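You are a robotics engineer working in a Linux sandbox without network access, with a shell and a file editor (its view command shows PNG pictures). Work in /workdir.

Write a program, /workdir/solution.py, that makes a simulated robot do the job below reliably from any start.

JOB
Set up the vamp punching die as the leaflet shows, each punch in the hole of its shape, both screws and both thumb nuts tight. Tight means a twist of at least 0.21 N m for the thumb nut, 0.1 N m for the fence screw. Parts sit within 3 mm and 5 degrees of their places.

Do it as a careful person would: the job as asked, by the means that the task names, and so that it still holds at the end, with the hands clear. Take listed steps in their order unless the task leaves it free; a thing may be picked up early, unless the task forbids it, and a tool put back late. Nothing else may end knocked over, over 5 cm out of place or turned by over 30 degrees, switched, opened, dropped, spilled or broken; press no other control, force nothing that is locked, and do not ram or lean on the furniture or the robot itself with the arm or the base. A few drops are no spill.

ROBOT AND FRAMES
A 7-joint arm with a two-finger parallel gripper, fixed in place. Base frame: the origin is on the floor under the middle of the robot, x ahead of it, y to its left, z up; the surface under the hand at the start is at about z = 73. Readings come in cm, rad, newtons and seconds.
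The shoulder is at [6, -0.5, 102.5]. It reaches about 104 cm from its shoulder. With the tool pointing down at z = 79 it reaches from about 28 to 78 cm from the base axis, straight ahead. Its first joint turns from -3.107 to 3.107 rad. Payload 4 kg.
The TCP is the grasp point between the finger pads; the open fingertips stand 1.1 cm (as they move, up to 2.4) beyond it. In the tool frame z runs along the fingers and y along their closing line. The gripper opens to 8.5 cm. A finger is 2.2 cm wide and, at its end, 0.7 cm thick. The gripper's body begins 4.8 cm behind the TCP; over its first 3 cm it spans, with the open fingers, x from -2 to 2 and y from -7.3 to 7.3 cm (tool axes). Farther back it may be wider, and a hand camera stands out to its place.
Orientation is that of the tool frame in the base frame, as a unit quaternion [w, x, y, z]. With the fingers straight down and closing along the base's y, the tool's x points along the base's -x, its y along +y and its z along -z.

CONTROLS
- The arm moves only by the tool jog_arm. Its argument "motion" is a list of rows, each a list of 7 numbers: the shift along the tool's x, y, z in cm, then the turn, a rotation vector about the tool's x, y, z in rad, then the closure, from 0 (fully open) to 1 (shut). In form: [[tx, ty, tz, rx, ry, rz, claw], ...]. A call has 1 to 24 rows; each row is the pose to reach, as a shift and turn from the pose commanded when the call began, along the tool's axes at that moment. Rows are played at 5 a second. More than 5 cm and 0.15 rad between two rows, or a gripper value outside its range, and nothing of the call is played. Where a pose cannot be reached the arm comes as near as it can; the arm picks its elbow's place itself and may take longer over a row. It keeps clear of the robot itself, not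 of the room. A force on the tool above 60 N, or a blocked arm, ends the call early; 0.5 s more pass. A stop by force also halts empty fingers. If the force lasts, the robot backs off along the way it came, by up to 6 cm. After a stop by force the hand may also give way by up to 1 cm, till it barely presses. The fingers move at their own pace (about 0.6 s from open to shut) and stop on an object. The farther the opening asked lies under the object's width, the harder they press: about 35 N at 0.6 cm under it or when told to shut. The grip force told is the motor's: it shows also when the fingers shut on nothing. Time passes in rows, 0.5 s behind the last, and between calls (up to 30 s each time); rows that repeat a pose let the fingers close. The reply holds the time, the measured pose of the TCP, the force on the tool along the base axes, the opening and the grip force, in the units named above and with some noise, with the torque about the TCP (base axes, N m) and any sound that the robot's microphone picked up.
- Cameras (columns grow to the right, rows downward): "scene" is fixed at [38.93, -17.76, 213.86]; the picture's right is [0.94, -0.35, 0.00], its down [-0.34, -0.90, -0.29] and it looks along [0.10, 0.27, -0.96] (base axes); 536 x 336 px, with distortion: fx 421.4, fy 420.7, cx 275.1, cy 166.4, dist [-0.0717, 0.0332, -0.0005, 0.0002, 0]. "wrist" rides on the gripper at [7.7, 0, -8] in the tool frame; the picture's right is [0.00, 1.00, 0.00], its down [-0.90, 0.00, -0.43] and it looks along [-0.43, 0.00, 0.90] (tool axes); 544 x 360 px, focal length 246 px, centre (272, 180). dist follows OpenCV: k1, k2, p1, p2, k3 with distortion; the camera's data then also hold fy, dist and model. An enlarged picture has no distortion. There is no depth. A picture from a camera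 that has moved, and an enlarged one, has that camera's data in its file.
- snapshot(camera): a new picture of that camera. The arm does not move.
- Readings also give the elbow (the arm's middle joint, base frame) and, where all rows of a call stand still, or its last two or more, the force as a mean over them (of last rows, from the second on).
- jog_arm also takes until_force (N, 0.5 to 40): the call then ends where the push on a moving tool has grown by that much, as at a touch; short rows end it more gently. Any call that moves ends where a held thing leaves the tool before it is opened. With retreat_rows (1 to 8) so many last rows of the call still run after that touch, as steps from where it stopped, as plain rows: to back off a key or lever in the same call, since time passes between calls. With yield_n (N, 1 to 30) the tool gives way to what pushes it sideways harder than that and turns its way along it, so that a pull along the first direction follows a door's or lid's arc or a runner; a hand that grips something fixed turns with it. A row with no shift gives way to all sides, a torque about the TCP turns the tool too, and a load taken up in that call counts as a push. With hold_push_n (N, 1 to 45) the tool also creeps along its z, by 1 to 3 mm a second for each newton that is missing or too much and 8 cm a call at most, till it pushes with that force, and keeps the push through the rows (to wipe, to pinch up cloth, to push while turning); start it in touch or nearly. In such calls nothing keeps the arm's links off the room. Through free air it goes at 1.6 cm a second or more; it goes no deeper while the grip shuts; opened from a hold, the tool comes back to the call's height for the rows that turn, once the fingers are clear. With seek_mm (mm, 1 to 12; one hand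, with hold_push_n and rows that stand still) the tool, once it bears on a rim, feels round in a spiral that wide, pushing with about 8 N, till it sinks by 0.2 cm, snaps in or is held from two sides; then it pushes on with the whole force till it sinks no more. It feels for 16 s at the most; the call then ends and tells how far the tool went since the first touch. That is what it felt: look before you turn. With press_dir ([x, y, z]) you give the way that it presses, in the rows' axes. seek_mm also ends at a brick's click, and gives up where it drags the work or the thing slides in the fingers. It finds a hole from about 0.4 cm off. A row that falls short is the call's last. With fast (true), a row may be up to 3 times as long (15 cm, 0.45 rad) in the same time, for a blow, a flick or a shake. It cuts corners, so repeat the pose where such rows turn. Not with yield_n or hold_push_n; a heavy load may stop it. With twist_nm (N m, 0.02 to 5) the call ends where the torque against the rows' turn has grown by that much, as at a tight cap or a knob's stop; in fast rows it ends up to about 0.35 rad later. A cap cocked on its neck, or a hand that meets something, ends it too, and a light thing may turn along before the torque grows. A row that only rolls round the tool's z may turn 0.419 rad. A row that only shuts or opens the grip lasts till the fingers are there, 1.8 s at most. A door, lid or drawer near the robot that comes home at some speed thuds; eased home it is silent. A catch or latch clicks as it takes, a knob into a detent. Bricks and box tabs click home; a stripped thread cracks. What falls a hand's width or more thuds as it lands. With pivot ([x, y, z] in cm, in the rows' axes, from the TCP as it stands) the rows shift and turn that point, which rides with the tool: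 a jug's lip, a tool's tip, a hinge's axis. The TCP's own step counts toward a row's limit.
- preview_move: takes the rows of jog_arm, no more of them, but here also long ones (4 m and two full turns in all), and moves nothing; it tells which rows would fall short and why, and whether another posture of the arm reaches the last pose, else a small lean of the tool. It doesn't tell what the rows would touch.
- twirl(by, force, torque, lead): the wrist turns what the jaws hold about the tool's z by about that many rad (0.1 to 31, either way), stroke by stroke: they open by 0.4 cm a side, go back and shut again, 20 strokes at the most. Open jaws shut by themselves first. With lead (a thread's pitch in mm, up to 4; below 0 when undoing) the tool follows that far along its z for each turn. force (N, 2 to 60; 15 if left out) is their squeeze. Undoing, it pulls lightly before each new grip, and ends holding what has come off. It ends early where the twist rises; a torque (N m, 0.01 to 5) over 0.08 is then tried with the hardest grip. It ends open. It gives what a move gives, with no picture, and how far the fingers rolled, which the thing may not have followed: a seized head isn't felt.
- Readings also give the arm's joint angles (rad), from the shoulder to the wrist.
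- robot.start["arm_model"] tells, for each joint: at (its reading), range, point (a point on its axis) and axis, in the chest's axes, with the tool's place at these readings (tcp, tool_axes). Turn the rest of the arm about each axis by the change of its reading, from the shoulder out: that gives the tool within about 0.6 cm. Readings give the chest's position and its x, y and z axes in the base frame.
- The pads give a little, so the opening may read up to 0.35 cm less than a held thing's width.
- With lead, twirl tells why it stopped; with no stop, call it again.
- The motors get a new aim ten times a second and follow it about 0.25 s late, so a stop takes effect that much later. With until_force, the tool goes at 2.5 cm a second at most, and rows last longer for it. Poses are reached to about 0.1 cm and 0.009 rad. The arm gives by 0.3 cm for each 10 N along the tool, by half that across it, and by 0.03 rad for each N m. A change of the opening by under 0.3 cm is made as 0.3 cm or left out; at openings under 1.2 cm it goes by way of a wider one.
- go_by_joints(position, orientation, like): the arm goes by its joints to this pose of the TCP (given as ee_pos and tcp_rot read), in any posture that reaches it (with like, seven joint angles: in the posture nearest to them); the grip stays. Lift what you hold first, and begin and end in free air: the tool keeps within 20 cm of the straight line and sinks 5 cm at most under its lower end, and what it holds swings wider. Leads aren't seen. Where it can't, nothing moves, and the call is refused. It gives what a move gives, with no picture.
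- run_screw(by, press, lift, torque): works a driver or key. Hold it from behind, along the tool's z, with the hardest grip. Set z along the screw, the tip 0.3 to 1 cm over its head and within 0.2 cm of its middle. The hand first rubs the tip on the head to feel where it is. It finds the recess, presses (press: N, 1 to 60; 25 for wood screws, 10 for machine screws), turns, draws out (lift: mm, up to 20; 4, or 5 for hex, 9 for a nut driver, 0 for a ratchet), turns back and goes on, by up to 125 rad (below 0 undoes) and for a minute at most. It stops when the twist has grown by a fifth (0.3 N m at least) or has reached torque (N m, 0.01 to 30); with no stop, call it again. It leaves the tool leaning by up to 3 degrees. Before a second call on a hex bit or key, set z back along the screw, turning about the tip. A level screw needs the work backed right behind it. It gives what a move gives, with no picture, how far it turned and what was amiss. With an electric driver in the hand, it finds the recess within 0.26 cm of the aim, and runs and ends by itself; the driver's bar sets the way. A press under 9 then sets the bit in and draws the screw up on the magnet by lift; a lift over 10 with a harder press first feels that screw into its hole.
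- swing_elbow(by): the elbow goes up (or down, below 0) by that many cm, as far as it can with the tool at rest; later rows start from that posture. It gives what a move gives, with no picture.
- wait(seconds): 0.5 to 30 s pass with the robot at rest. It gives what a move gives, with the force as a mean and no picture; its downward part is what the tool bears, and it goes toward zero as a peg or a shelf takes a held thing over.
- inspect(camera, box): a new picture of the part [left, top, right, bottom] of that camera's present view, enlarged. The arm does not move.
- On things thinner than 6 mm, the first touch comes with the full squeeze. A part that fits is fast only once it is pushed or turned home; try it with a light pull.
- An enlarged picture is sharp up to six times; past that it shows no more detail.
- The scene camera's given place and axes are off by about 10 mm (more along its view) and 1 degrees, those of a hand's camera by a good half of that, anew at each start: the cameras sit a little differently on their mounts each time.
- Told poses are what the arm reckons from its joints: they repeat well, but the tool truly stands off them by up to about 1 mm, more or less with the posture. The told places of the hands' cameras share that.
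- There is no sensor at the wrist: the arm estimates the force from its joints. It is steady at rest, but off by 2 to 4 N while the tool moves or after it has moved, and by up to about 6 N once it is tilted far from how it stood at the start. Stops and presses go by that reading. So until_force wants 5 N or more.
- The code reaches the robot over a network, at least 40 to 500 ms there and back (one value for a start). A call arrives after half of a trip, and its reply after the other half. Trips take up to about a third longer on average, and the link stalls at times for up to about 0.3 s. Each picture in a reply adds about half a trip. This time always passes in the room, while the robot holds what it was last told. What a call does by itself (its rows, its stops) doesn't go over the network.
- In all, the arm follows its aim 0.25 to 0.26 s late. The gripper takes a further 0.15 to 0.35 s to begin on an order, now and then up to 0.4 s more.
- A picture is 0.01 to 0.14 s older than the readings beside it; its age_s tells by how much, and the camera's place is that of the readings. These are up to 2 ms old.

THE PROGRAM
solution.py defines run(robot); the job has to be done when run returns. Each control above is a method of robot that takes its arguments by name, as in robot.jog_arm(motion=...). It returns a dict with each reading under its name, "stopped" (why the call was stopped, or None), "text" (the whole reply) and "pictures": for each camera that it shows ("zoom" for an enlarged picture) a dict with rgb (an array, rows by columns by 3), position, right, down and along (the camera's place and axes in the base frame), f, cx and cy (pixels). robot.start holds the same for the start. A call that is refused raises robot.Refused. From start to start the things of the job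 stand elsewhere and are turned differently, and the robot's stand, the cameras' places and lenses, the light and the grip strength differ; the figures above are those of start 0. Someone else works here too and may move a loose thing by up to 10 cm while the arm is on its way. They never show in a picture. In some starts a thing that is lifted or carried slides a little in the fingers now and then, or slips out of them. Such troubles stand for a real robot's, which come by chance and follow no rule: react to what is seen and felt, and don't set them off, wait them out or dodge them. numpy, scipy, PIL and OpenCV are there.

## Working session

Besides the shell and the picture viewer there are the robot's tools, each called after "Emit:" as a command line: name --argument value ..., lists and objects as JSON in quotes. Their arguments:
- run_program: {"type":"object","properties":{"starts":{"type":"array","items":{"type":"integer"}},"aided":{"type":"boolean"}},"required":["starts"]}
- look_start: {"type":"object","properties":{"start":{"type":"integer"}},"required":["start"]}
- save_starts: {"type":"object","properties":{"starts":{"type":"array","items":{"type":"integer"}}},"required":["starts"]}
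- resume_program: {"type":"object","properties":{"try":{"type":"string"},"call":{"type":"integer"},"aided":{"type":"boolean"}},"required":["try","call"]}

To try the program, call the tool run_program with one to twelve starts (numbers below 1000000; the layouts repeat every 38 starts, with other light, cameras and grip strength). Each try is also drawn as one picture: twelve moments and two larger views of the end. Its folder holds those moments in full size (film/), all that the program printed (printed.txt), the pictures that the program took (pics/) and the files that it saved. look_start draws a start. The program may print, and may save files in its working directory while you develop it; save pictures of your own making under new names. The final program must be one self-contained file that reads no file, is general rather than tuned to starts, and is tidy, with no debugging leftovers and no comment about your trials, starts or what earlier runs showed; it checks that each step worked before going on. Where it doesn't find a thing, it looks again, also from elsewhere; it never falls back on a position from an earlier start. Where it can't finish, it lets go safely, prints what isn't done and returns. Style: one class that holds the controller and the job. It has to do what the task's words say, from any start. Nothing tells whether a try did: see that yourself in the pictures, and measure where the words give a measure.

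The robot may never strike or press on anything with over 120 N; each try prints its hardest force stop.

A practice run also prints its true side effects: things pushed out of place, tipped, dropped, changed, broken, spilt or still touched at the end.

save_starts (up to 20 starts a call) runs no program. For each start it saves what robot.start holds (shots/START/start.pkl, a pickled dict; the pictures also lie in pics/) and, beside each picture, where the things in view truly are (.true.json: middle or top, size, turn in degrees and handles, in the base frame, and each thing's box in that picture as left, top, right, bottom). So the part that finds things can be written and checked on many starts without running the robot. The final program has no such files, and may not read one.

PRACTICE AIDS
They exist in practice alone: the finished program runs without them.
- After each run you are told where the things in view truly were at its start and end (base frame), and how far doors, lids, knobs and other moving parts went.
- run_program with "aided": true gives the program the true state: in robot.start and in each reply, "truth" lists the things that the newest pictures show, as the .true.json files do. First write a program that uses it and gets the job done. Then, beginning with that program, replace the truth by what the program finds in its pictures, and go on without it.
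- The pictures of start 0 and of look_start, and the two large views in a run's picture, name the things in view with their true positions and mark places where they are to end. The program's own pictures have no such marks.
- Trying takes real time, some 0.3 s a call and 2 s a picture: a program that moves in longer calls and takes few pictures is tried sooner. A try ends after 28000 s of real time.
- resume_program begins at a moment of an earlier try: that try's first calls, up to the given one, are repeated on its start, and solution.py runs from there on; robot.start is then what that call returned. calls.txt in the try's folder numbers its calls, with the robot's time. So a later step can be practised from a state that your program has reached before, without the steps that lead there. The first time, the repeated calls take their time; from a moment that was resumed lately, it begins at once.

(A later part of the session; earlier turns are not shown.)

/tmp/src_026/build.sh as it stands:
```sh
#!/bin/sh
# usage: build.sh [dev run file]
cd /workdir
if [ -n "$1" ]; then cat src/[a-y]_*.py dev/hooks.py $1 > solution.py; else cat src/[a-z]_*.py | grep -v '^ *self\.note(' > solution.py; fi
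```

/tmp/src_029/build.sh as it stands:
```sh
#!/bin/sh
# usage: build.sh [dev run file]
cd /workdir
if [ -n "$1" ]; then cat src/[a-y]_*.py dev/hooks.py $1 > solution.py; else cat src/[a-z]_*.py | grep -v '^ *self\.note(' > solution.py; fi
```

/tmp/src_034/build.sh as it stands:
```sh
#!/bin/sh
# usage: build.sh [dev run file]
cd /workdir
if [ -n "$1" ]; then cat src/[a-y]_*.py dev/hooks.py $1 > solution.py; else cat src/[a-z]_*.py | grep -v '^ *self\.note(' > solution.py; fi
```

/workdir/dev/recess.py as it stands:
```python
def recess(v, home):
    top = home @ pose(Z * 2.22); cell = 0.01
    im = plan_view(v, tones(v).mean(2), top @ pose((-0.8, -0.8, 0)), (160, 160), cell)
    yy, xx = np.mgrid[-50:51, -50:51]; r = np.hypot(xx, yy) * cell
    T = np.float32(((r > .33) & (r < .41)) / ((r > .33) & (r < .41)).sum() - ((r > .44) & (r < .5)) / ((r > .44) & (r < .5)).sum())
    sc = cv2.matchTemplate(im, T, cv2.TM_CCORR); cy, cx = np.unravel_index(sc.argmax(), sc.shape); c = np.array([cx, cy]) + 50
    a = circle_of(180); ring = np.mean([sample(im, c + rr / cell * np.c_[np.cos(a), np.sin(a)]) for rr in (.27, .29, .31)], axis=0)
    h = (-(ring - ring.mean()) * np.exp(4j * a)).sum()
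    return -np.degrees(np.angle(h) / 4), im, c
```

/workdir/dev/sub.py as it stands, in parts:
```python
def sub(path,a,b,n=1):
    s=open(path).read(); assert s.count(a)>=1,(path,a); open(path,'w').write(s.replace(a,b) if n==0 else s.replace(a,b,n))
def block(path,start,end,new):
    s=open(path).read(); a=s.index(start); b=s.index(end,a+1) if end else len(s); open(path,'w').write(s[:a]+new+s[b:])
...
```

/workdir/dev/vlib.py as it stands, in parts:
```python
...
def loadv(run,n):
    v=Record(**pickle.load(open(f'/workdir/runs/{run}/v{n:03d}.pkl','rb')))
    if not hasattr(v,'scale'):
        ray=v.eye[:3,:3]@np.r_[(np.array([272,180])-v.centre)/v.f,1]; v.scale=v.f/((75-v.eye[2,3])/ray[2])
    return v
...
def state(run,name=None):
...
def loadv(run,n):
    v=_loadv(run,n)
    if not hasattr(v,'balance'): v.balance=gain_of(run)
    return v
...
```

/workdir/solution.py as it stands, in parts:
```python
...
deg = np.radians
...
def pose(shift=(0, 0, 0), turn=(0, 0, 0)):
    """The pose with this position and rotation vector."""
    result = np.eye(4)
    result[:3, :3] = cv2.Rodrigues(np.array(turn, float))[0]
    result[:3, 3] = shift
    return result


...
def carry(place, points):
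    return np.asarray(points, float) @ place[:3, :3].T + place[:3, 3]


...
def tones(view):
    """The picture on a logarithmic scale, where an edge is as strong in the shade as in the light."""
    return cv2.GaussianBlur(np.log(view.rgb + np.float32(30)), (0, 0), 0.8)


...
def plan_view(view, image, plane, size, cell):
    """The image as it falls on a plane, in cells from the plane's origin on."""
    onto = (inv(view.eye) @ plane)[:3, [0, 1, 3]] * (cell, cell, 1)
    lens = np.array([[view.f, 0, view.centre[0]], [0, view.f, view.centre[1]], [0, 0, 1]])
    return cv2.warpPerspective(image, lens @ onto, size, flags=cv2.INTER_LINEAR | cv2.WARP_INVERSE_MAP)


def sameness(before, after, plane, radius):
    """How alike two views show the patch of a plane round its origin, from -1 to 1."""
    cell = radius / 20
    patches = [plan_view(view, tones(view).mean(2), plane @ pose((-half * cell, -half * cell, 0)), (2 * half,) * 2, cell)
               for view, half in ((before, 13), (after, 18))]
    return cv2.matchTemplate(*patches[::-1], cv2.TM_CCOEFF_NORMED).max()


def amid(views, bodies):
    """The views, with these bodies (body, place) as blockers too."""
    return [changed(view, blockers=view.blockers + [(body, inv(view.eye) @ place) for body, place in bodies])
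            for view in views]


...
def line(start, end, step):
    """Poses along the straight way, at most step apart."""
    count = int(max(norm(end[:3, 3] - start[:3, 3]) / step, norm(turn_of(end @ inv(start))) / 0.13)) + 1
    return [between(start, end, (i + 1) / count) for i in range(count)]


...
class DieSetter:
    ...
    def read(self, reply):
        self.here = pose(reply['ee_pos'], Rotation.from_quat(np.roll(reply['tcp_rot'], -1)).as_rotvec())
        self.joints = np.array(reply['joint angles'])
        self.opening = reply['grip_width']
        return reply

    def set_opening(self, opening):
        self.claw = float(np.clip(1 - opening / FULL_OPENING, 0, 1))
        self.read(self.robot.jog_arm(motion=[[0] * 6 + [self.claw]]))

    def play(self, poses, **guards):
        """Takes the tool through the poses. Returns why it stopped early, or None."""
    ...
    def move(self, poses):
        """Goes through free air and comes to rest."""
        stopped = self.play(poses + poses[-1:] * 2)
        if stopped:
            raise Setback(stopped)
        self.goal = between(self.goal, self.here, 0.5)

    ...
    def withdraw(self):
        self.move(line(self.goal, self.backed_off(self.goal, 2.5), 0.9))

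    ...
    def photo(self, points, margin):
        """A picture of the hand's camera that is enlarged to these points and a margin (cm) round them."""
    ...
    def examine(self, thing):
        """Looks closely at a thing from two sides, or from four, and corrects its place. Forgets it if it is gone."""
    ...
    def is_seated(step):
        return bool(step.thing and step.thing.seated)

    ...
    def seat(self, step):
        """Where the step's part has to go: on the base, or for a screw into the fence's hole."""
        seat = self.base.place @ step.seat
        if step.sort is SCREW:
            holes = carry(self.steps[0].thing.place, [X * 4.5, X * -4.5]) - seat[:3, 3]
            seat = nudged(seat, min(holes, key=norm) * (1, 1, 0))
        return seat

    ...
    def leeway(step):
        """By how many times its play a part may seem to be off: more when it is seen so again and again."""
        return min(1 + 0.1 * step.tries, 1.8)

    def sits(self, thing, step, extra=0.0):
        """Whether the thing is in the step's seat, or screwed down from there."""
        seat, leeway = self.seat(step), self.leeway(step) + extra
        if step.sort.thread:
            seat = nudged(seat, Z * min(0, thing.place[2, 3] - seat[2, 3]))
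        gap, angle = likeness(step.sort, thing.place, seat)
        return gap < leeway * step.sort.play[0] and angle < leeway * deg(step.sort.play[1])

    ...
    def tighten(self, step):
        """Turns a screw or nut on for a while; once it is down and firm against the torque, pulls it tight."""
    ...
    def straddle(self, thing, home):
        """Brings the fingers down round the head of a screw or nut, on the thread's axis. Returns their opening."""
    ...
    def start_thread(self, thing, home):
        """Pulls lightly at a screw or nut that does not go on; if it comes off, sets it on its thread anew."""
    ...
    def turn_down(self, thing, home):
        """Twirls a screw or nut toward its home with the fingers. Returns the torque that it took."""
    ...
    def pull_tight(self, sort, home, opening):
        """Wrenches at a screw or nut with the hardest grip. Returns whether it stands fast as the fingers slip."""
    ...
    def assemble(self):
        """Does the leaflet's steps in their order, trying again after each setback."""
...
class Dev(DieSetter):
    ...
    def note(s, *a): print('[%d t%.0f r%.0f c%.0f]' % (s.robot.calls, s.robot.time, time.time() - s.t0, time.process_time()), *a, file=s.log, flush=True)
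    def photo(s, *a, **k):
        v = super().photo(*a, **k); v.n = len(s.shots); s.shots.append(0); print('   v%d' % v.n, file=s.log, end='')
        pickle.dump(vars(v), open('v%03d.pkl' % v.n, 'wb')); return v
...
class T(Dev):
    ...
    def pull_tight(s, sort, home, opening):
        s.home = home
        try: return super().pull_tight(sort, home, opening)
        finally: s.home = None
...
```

```bash
cd /workdir
cat > /tmp/e.py <<'E'
exec(open('/workdir/dev/sub.py').read())
block(V,'def sameness(','def amid(','''def sameness(before, after, plane, radius):
    """How alike two views show the patch of a plane within this radius of its origin, from -1 to 1."""
    cell = radius / 50
    area, patch = (plan_view(view, cv2.GaussianBlur(tones(view).mean(2), (0, 0), 1.2),
                             plane @ pose(-half * cell * (X + Y)), (2 * half, 2 * half), cell)
                   for view, half in ((after, 50), (before, 28)))
    return cv2.matchTemplate(area, patch, cv2.TM_CCOEFF_NORMED).max()


''')
block(C,'    def tighten(','    def straddle(','''    def tighten(self, step):
        """Turns a screw or nut on for a while; once it is down and firm against the torque, pulls it tight."""
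        thing, thread = step.thing, step.sort.thread
        self.examine(thing)
        thing.seated = self.sits(thing, step)
        home = self.base.place @ step.seat @ pose(-Z * thread.length)
        left = (thing.place - home)[2, 3]
        step.firm = step.firm and thing.seated and left < 0.22 * self.leeway(step)
        step.heights = (step.heights[-2:] + [left]) * bool(thing.seated and not step.firm)
        if not (thing.seated and self.is_seated(self.steps[0])):
            return
        opening = self.straddle(thing, home)
        try:
            if step.firm:
                step.firm = step.tight = self.pull_tight(step.sort, home, opening)
            elif len(step.heights) == 3 and step.heights[0] - left < 0.12:
                step.heights = []
                self.start_thread(thing, home)
            else:
                step.firm = self.turn_down(thing, home) > 1.1 * thread.tight
        finally:
            self.set_opening(opening)
            self.withdraw()

''')
block(C,'    def pull_tight(','    def assemble(','''    def pull_tight(self, sort, home, opening):
        """Wrenches at a screw or nut with the hardest grip, since the wrist's reading of the torque is rough.

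        Returns whether its head stands fast while the fingers slip round it, which takes more than the torque asked.
        """
        tool, top, radius, slips = self.goal, home @ pose(Z * sort.body.top), sort.outline.max(), 0
        # The fingertips bear down on the fence, so that they do not ride up off a screw's low head.
        stroke = [tool @ pose(Z * 0.15, Z * angle) for angle in deg(np.arange(0, 49, 4))]
        after = self.photo(carry(home, sort.body.points), 0.5)
        for _ in range(9):
            self.play(stroke[:1])
            self.set_opening(0)
            on_head = not self.play(stroke[1:]) and abs(self.opening - 2 * radius) < 0.3
            self.set_opening(opening)
            self.move(line(self.goal @ pose(Z * -0.25), tool, 1))
            before, after = after, self.photo(carry(home, sort.body.points), 0.5)
            self.note('wrenched', on_head, round(sameness(before, after, top, radius), 3))
            slips = slips + on_head if sameness(before, after, top, radius) > 0.85 else 0
            if slips == 3:
                return True
        return False

''')
E
python3 /tmp/e.py; cat > /tmp/t.py <<'E'
exec(open('/workdir/dev/all.py').read())
for st,run,ns,k in ((('034_start88','t257'),'054_start88',range(4,8),1),(('034_start88','t257'),'054_start88',range(12,16),2),(('034_start88','t257'),'054_start88',range(36,40),1),(('034_start36','t727'),'051_start36',range(4,14),1),(('034_start36','t727'),'051_start36',range(18,28),2),(('034_start36','t727'),'051_start36',range(32,36),-2)):
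    s=state(*st); p=s.steps[k]; home=s.base.place@p.seat@pose(-Z*p.sort.thread.length)
    V=[loadv(run,n) for n in ns]
    print(run,k,[round(float(sameness(a,b,home@pose(Z*p.sort.body.top),p.sort.outline.max())),3) for a,b in zip(V,V[1:])])
E
OPENBLAS_NUM_THREADS=1 python3 /tmp/t.py; src/build.sh; awk 'length>120{print FILENAME": "FNR}' solution.py; wc solution.py; python3 -c "import ast;ast.parse(open('/workdir/solution.py').read())"; grep -n "note\|__import__" solution.py; cat src/z_run.py
```

```text
054_start88 1 [0.99, 0.997, 0.994]
054_start88 2 [0.983, 0.991, 0.99]
054_start88 1 [0.984, 0.983, 0.996]
051_start36 1 [0.574, 0.847, 0.856, 0.941, 0.957, 0.632, 0.711, 0.797, 0.987]
051_start36 2 [0.636, 0.926, 0.995, 0.991, 0.993, 0.973, 0.952, 0.943, 0.988]
051_start36 -2 [0.987, 0.968, 0.995]
 1907 12359 98632 solution.py


def run(robot):
    DieSetter(robot).work()
```

```bash
cd /workdir && wc -l solution.py && python3 -c "import ast;ast.parse(open('solution.py').read());print('ok')"
```

```text
1907 solution.py
ok
```

```bash
cd /workdir && grep -n "def tighten" solution.py && sed -n '/def tighten/,$p' solution.py
```

```text
1776:    def tighten(self, step):
    def tighten(self, step):
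        """Turns a screw or nut on for a while; once it is down and firm against the torque, pulls it tight."""
        thing, thread = step.thing, step.sort.thread
        self.examine(thing)
        thing.seated = self.sits(thing, step)
        home = self.base.place @ step.seat @ pose(-Z * thread.length)
        left = (thing.place - home)[2, 3]
        step.firm = step.firm and thing.seated and left < 0.22 * self.leeway(step)
        step.heights = (step.heights[-2:] + [left]) * bool(thing.seated and not step.firm)
        if not (thing.seated and self.is_seated(self.steps[0])):
            return
        opening = self.straddle(thing, home)
        try:
            if step.firm:
                step.firm = step.tight = self.pull_tight(step.sort, home, opening)
            elif len(step.heights) == 3 and step.heights[0] - left < 0.12:
                step.heights = []
                self.start_thread(thing, home)
            else:
                step.firm = self.turn_down(thing, home) > 1.1 * thread.tight
        finally:
            self.set_opening(opening)
            self.withdraw()

    def straddle(self, thing, home):
        """Brings the fingers down round the head of a screw or nut, on the thread's axis. Returns their opening."""
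        sort, width = thing.sort, np.ptp(thing.sort.outline[:, 0])
        self.chart(but=thing)
        left, yaw = (thing.place - home)[2, 3], bearing(home[:3, 3])
        aside = (carry(thing.place, Z * sort.grip[0]) - home[:3, 3]) * (1, 1, 0)
        if norm(aside) > 0.1:
            # The fingers close bit by bit along the way the head is off, which sets it straight.
            yaw += wrap(2 * (yaw_of(aside) - yaw) + np.pi) / 2
        # The fingertips reach past the head's lower edge, or as far as what is under it lets them.
        height = sort.grip[0] + np.clip(left - 0.3, -0.2, 0.3) + tip_reach(width)
        tool, opening = pose(carry(home, Z * height)) @ hand(yaw), width + 0.8 + 2 * norm(aside)
        self.claw = 1 - opening / FULL_OPENING
        self.travel(raised(tool, 3))
        short = self.lower(tool, 0.8, 7)
        if short > 0.45:
            raise Setback(f'the fingers meet something over the {sort.name}')
        self.move([nudged(tool, Z * (max(short, 0) + 0.03))])
        for narrower in np.arange(opening - 0.35, width + 0.25, -0.35) if norm(aside) > 0.1 else ():
            self.set_opening(narrower)
        return opening

    def start_thread(self, thing, home):
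        """Pulls lightly at a screw or nut that does not go on; if it comes off, sets it on its thread anew."""
        first = self.here
        above = nudged(self.goal, Z * (thing.sort.thread.length + 0.4 - (thing.place - home)[2, 3]))
        self.set_opening(0)
        if not self.play(line(self.goal, above, 0.1) + [above] * 2, until_force=8):
            self.lower(nudged(above, -0.5 * Z), 0.5, 6)
        thing.place = nudged(thing.place, Z * (self.here - first)[2, 3])

    def turn_down(self, thing, home):
        """Twirls a screw or nut toward its home with the fingers. Returns the torque that it took."""
        thread, width = thing.sort.thread, np.ptp(thing.sort.outline[:, 0])
        headroom = -sunk(self.room.ground, carry(self.here, hand_points(width, width + 0.8)[0]))
        lead = thread.lead * np.clip(headroom / 0.3, 0.1, 1)
        reply = self.read(self.robot.twirl(by=20, force=15, lead=float(lead), torque=thread.torque))
        self.goal, stopped = self.here, reply['stopped'] or ''
        advance = 0.1 * thread.lead * reply['fingers rolled'] / (2 * np.pi)
        thing.place = nudged(home, Z * max(0, (thing.place - home)[2, 3] - advance))
        if 'torque asked' in stopped:
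            return thread.torque
        return max(map(float, re.findall(r'at about (\d*\.?\d+) N m', stopped)), default=0)

    def pull_tight(self, sort, home, opening):
        """Wrenches at a screw or nut with the hardest grip, since the wrist's reading of the torque is rough.

        Returns whether its head stands fast while the fingers slip round it, which takes more than the torque asked.
        """
        tool, top, radius, slips = self.goal, home @ pose(Z * sort.body.top), sort.outline.max(), 0
        # The fingertips bear down on the fence, so that they do not ride up off a screw's low head.
        stroke = [tool @ pose(Z * 0.15, Z * angle) for angle in deg(np.arange(0, 49, 4))]
        after = self.photo(carry(home, sort.body.points), 0.5)
        for _ in range(9):
            self.play(stroke[:1])
            self.set_opening(0)
            on_head = not self.play(stroke[1:]) and abs(self.opening - 2 * radius) < 0.3
            self.set_opening(opening)
            self.move(line(self.goal @ pose(Z * -0.25), tool, 1))
            before, after = after, self.photo(carry(home, sort.body.points), 0.5)
            slips = slips + on_head if sameness(before, after, top, radius) > 0.85 else 0
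            if slips == 3:
                return True
        return False

    def assemble(self):
        """Does the leaflet's steps in their order, trying again after each setback."""
        trouble = None
        while self.open_steps():
            step = self.open_steps()[0]
            step.tries += 1
            if step.tries > (28 if step.sort.thread else 20):
                raise Setback(trouble or f'the {step.sort.name} does not get into its place')
            try:
                if trouble:
                    self.recover()
                step, trouble = self.open_steps()[0], None
                (self.tighten if self.is_seated(step) else self.install)(step)
            except self.troubles as setback:
                trouble = str(setback)

    def let_go(self):
        """Puts down what the hand may still hold and takes the hand up, clear of everything."""
        with suppress(*self.troubles):
            if self.held:
                self.set_aside()
        with suppress(*self.troubles):
            if self.held:
                self.lower(nudged(self.goal, Z * (self.board[2, 3] + 2 - self.goal[2, 3])), 3, 6)
                self.release()
            self.travel(raised(self.goal, 6))

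    def work(self):
        try:
            self.find_die()
            with suppress(*self.troubles):
                self.find_leaflet()
            self.assemble()
            print('The die is set up; both screws and both thumb nuts are tight.')
        except self.troubles as setback:
            print(f'Stopped, as {setback}. Not done:', ', '.join(
                f'tightening a {step.sort.name}' if self.is_seated(step) else f'fitting a {step.sort.name}'
                for step in self.open_steps()))
        self.let_go()


def run(robot):
    DieSetter(robot).work()
```

```bash
cd /workdir && rm -rf /tmp/src_055 && cp -r src /tmp/src_055 && cp solution.py /tmp/solution_055.py
```

```text
(no output)
```

Emit:
run_program --starts '[1001,1012]'

```text
start 1001: the program ran to its end; ended at 2621 s after 980 calls; force stops 0; side effects: none; picture: runs/055_start1001/film.png
truly, at the start (base frame, cm): nylon pad middle [58.5, 12.5, 74.4], turned -90.0 degrees; brass fence middle [56.7, -23.1, 74.4], turned 177.0 degrees; guide plate middle [49.5, 15.5, 74.4], turned -90.0 degrees; strike plate middle [38.7, 15.1, 75.1], turned 96.0 degrees; round punch middle [27.2, -32.0, 75.7], turned 152.0 degrees; round punch middle [63.2, -27.3, 75.7], turned 28.0 degrees; diamond punch middle [37.8, -47.5, 75.7], turned -66.0 degrees; diamond punch middle [31.9, -32.6, 75.7], turned -83.0 degrees; slot punch middle [35.6, -20.5, 74.5], turned 15.0 degrees; slot punch middle [56.2, -47.8, 74.5], turned 166.0 degrees; large punch middle [26.6, -22.0, 75.7], turned 2.0 degrees; rubber spring middle [57.9, -5.7, 75.1], turned 96.0 degrees; bronze bush middle [61.8, -44.5, 74.6], turned 134.0 degrees; rubber spring middle [37.8, -7.0, 75.1], turned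 -113.0 degrees; bronze bush middle [31.8, -40.6, 74.6], turned -150.0 degrees; thumb nut middle [39.1, -30.3, 74.7], turned -96.0 degrees
truly, at the end (base frame, cm): brass fence middle [46.4, -9.4, 76.0], turned 91.0 degrees; guide plate middle [51.6, -9.4, 78.4], turned -90.0 degrees; strike plate middle [51.6, -9.5, 81.5], turned -91.0 degrees; round punch middle [52.9, -14.1, 78.4], turned 155.0 degrees; thumb nut middle [51.6, -17.8, 81.9], turned -105.0 degrees; fence screw middle [46.4, -4.9, 75.8], turned -39.0 degrees; thumb nut middle [51.6, -1.0, 81.9], turned 74.0 degrees; fence screw middle [46.4, -13.9, 75.8], turned -46.0 degrees; die base middle [50.1, -9.4, 78.2], turned -90.0 degrees; die job board middle [46.0, -9.5, 74.0], turned -90.0 degrees; die leaflet middle [79.0, -7.7, 86.3], turned -93.0 degrees; cross screwdriver middle [32.0, 14.5, 75.4], turned -90.0 degrees
The die is set up; both screws and both thumb nuts are tight.

start 1012: the program ran to its end; ended at 2128 s after 824 calls; force stops 0; side effects: none; picture: runs/055_start1012/film.png
truly, at the start (base frame, cm): nylon pad middle [43.1, 46.7, 74.4], turned -45.0 degrees; brass fence middle [38.2, 18.9, 74.4], turned 50.0 degrees; guide plate middle [34.7, 42.4, 74.4], turned -45.0 degrees; strike plate middle [28.3, 36.1, 75.1], turned -45.0 degrees; round punch middle [70.1, 4.9, 75.7], turned -21.0 degrees; round punch middle [65.1, 26.6, 75.7], turned -90.0 degrees; diamond punch middle [66.9, -2.4, 75.7], turned -147.0 degrees; diamond punch middle [68.5, 1.6, 75.7], turned 53.0 degrees; slot punch middle [62.8, 9.9, 74.5], turned -136.0 degrees; slot punch middle [72.7, -12.7, 74.5], turned -92.0 degrees; large punch middle [67.2, 9.5, 75.7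], turned 141.0 degrees; rubber spring middle [54.7, 38.2, 75.1], turned 71.0 degrees; bronze bush middle [76.4, 17.7, 74.6], turned -38.0 degrees; rubber spring middle [63.6, 17.0, 75.1], turned -115.0 degrees; bronze bush middle [77.6, -2.2, 74.6], turned 132.0 degrees; thumb nut middle [51.2, 12.3, 74.7], turned -132.0 degrees
truly, at the end (base frame, cm): brass fence middle [50.0, 22.5, 76.0], turned -44.0 degrees; guide plate middle [53.8, 26.1, 78.4], turned -45.0 degrees; strike plate middle [53.7, 26.2, 81.5], turned 135.0 degrees; round punch middle [58.0, 23.7, 78.4], turned -25.0 degrees; thumb nut middle [47.8, 32.1, 81.9], turned -137.0 degrees; fence screw middle [46.9, 25.6, 75.8], turned -29.0 degrees; thumb nut middle [59.7, 20.2, 81.9], turned 15.0 degrees; fence screw middle [53.2, 19.3, 75.8], turned 26.0 degrees; die base middle [52.7, 25.1, 78.2], turned -45.0 degrees; die job board middle [49.9, 22.3, 74.0], turned -45.0 degrees; die leaflet middle [76.6, 41.2, 86.3], turned -42.0 degrees; cross screwdriver middle [23.0, 29.3, 75.4], turned -45.0 degrees
The die is set up; both screws and both thumb nuts are tight.
```

View /workdir/runs/055_start1001/film.png

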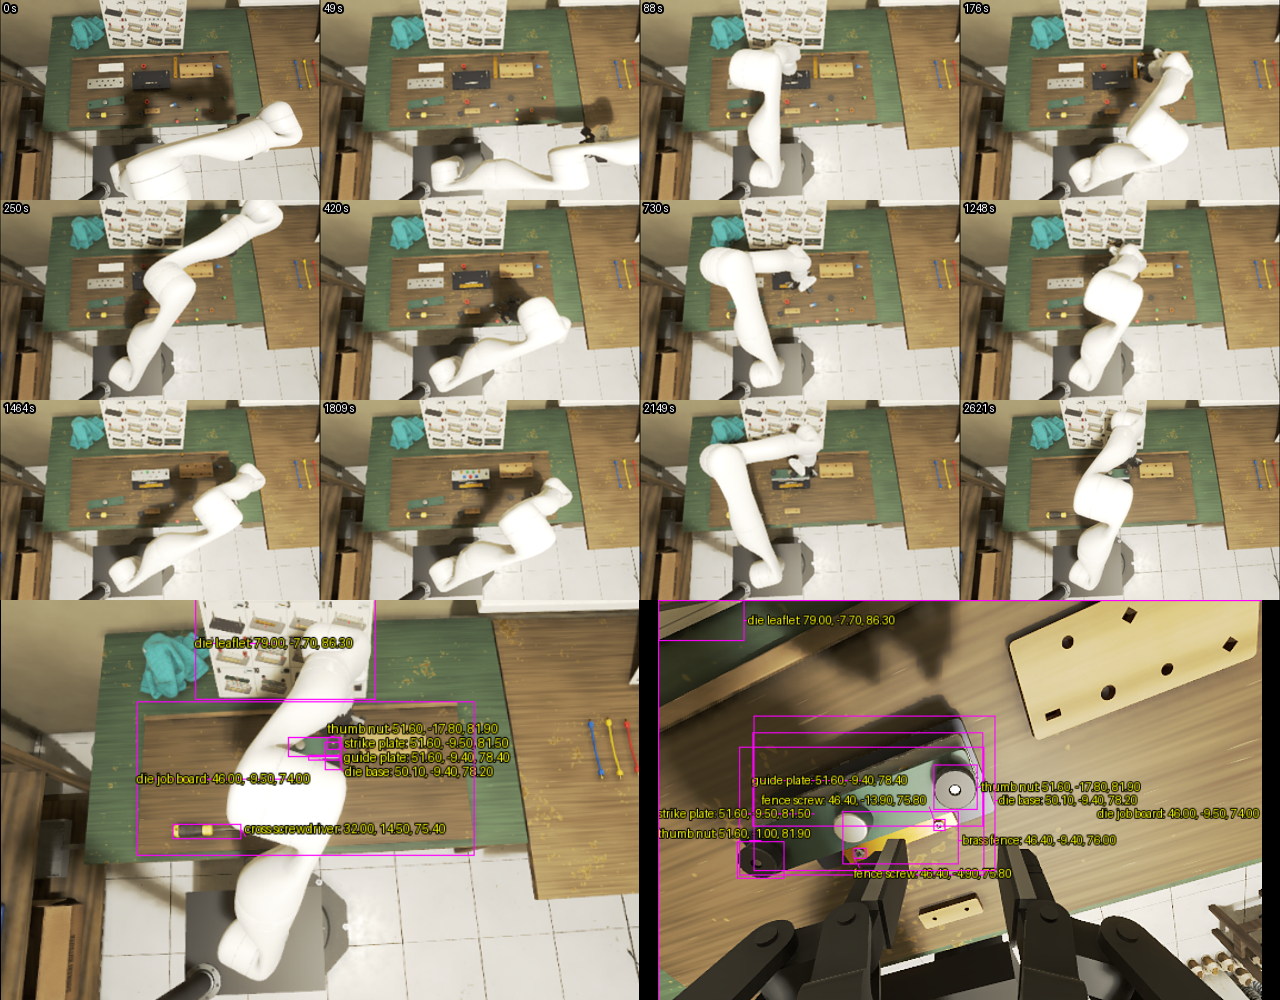

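View /workdir/runs/055_start1012/film.png

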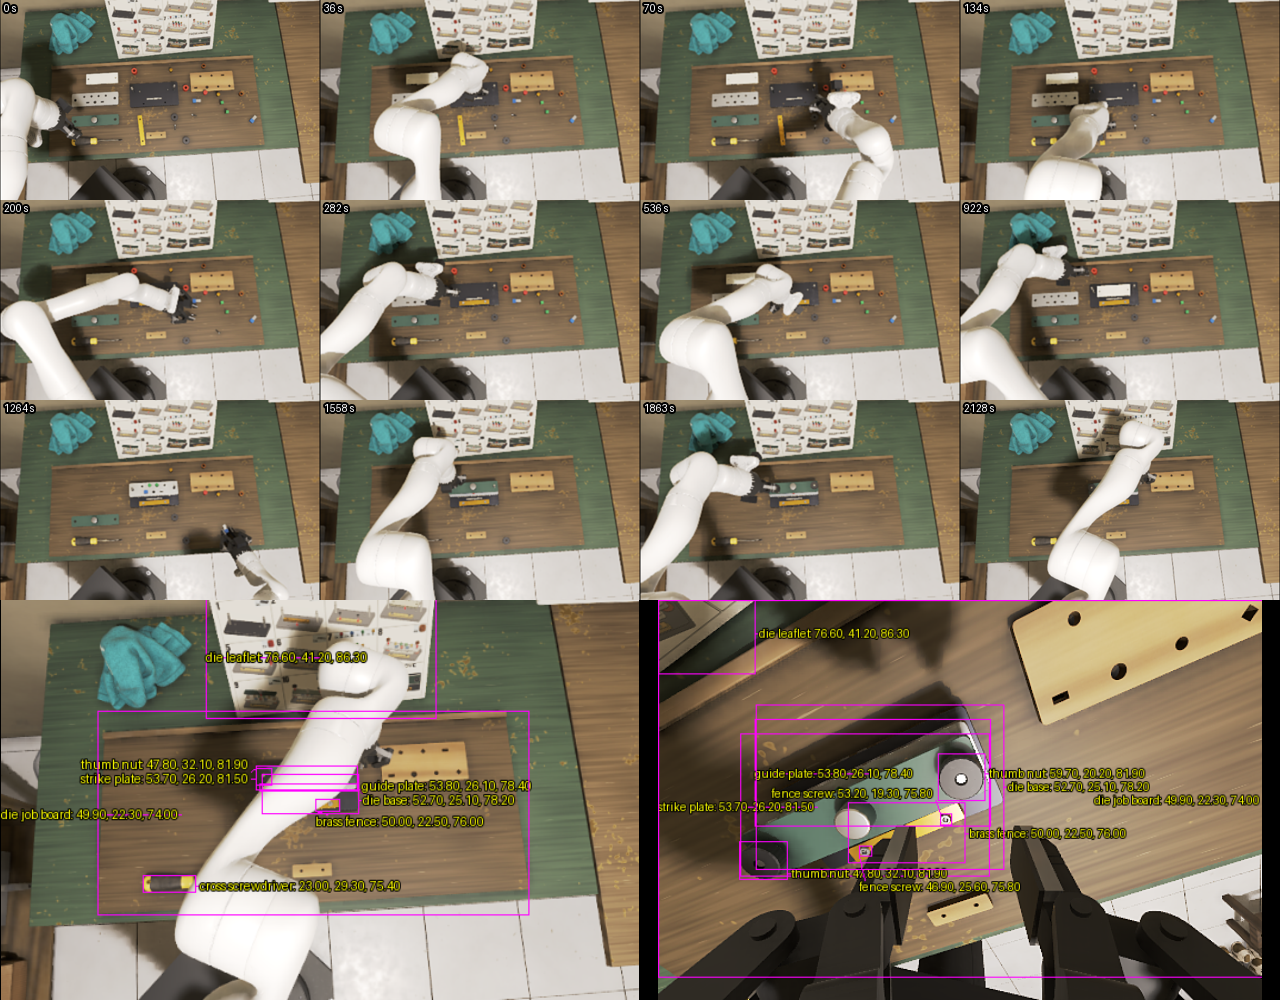

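```bash
cd /workdir && ls runs/055_start1001 && ls runs/055_start1001/film && ls runs/055_start1001/pics | tail -5 && tail -8 runs/055_start1001/calls.txt | cut -c1-250; df -h /workdir | tail -1
```

```text
calls.txt
film
film.png
pics
printed.txt
solution.py
00_0s.png
01_49s.png
02_88s.png
03_176s.png
04_250s.png
05_420s.png
06_730s.png
07_1248s.png
08_1464s.png
09_1809s.png
10_2149s.png
11_2621s.png
993_zoom.png
997_zoom.json
997_zoom.png
998_zoom.json
998_zoom.png
973 2608.8 s jog_arm
974 2611.9 s jog_arm
975 2613.1 s jog_arm
976 2615.6 s jog_arm
977 2615.8 s inspect
978 2616.9 s jog_arm
979 2618.6 s jog_arm
980 2620.6 s jog_arm
/dev/vda        252G   20G   62G  24% /
```

```bash
cd /workdir; python3 -c "
s=[2014,2017,2020,2023,2027,2029,2032,2035,2040,2043,2046,2049]
print([x%38 for x in s])"; ls runs/055_start1001/pics | wc -l; awk '{print $4}' runs/055_start1001/calls.txt | sort | uniq -c
```

```text
[0, 3, 6, 9, 13, 15, 18, 21, 26, 29, 32, 35]
658
      3 go_by_joints
    327 inspect
    612 jog_arm
     25 swing_elbow
     13 twirl
```

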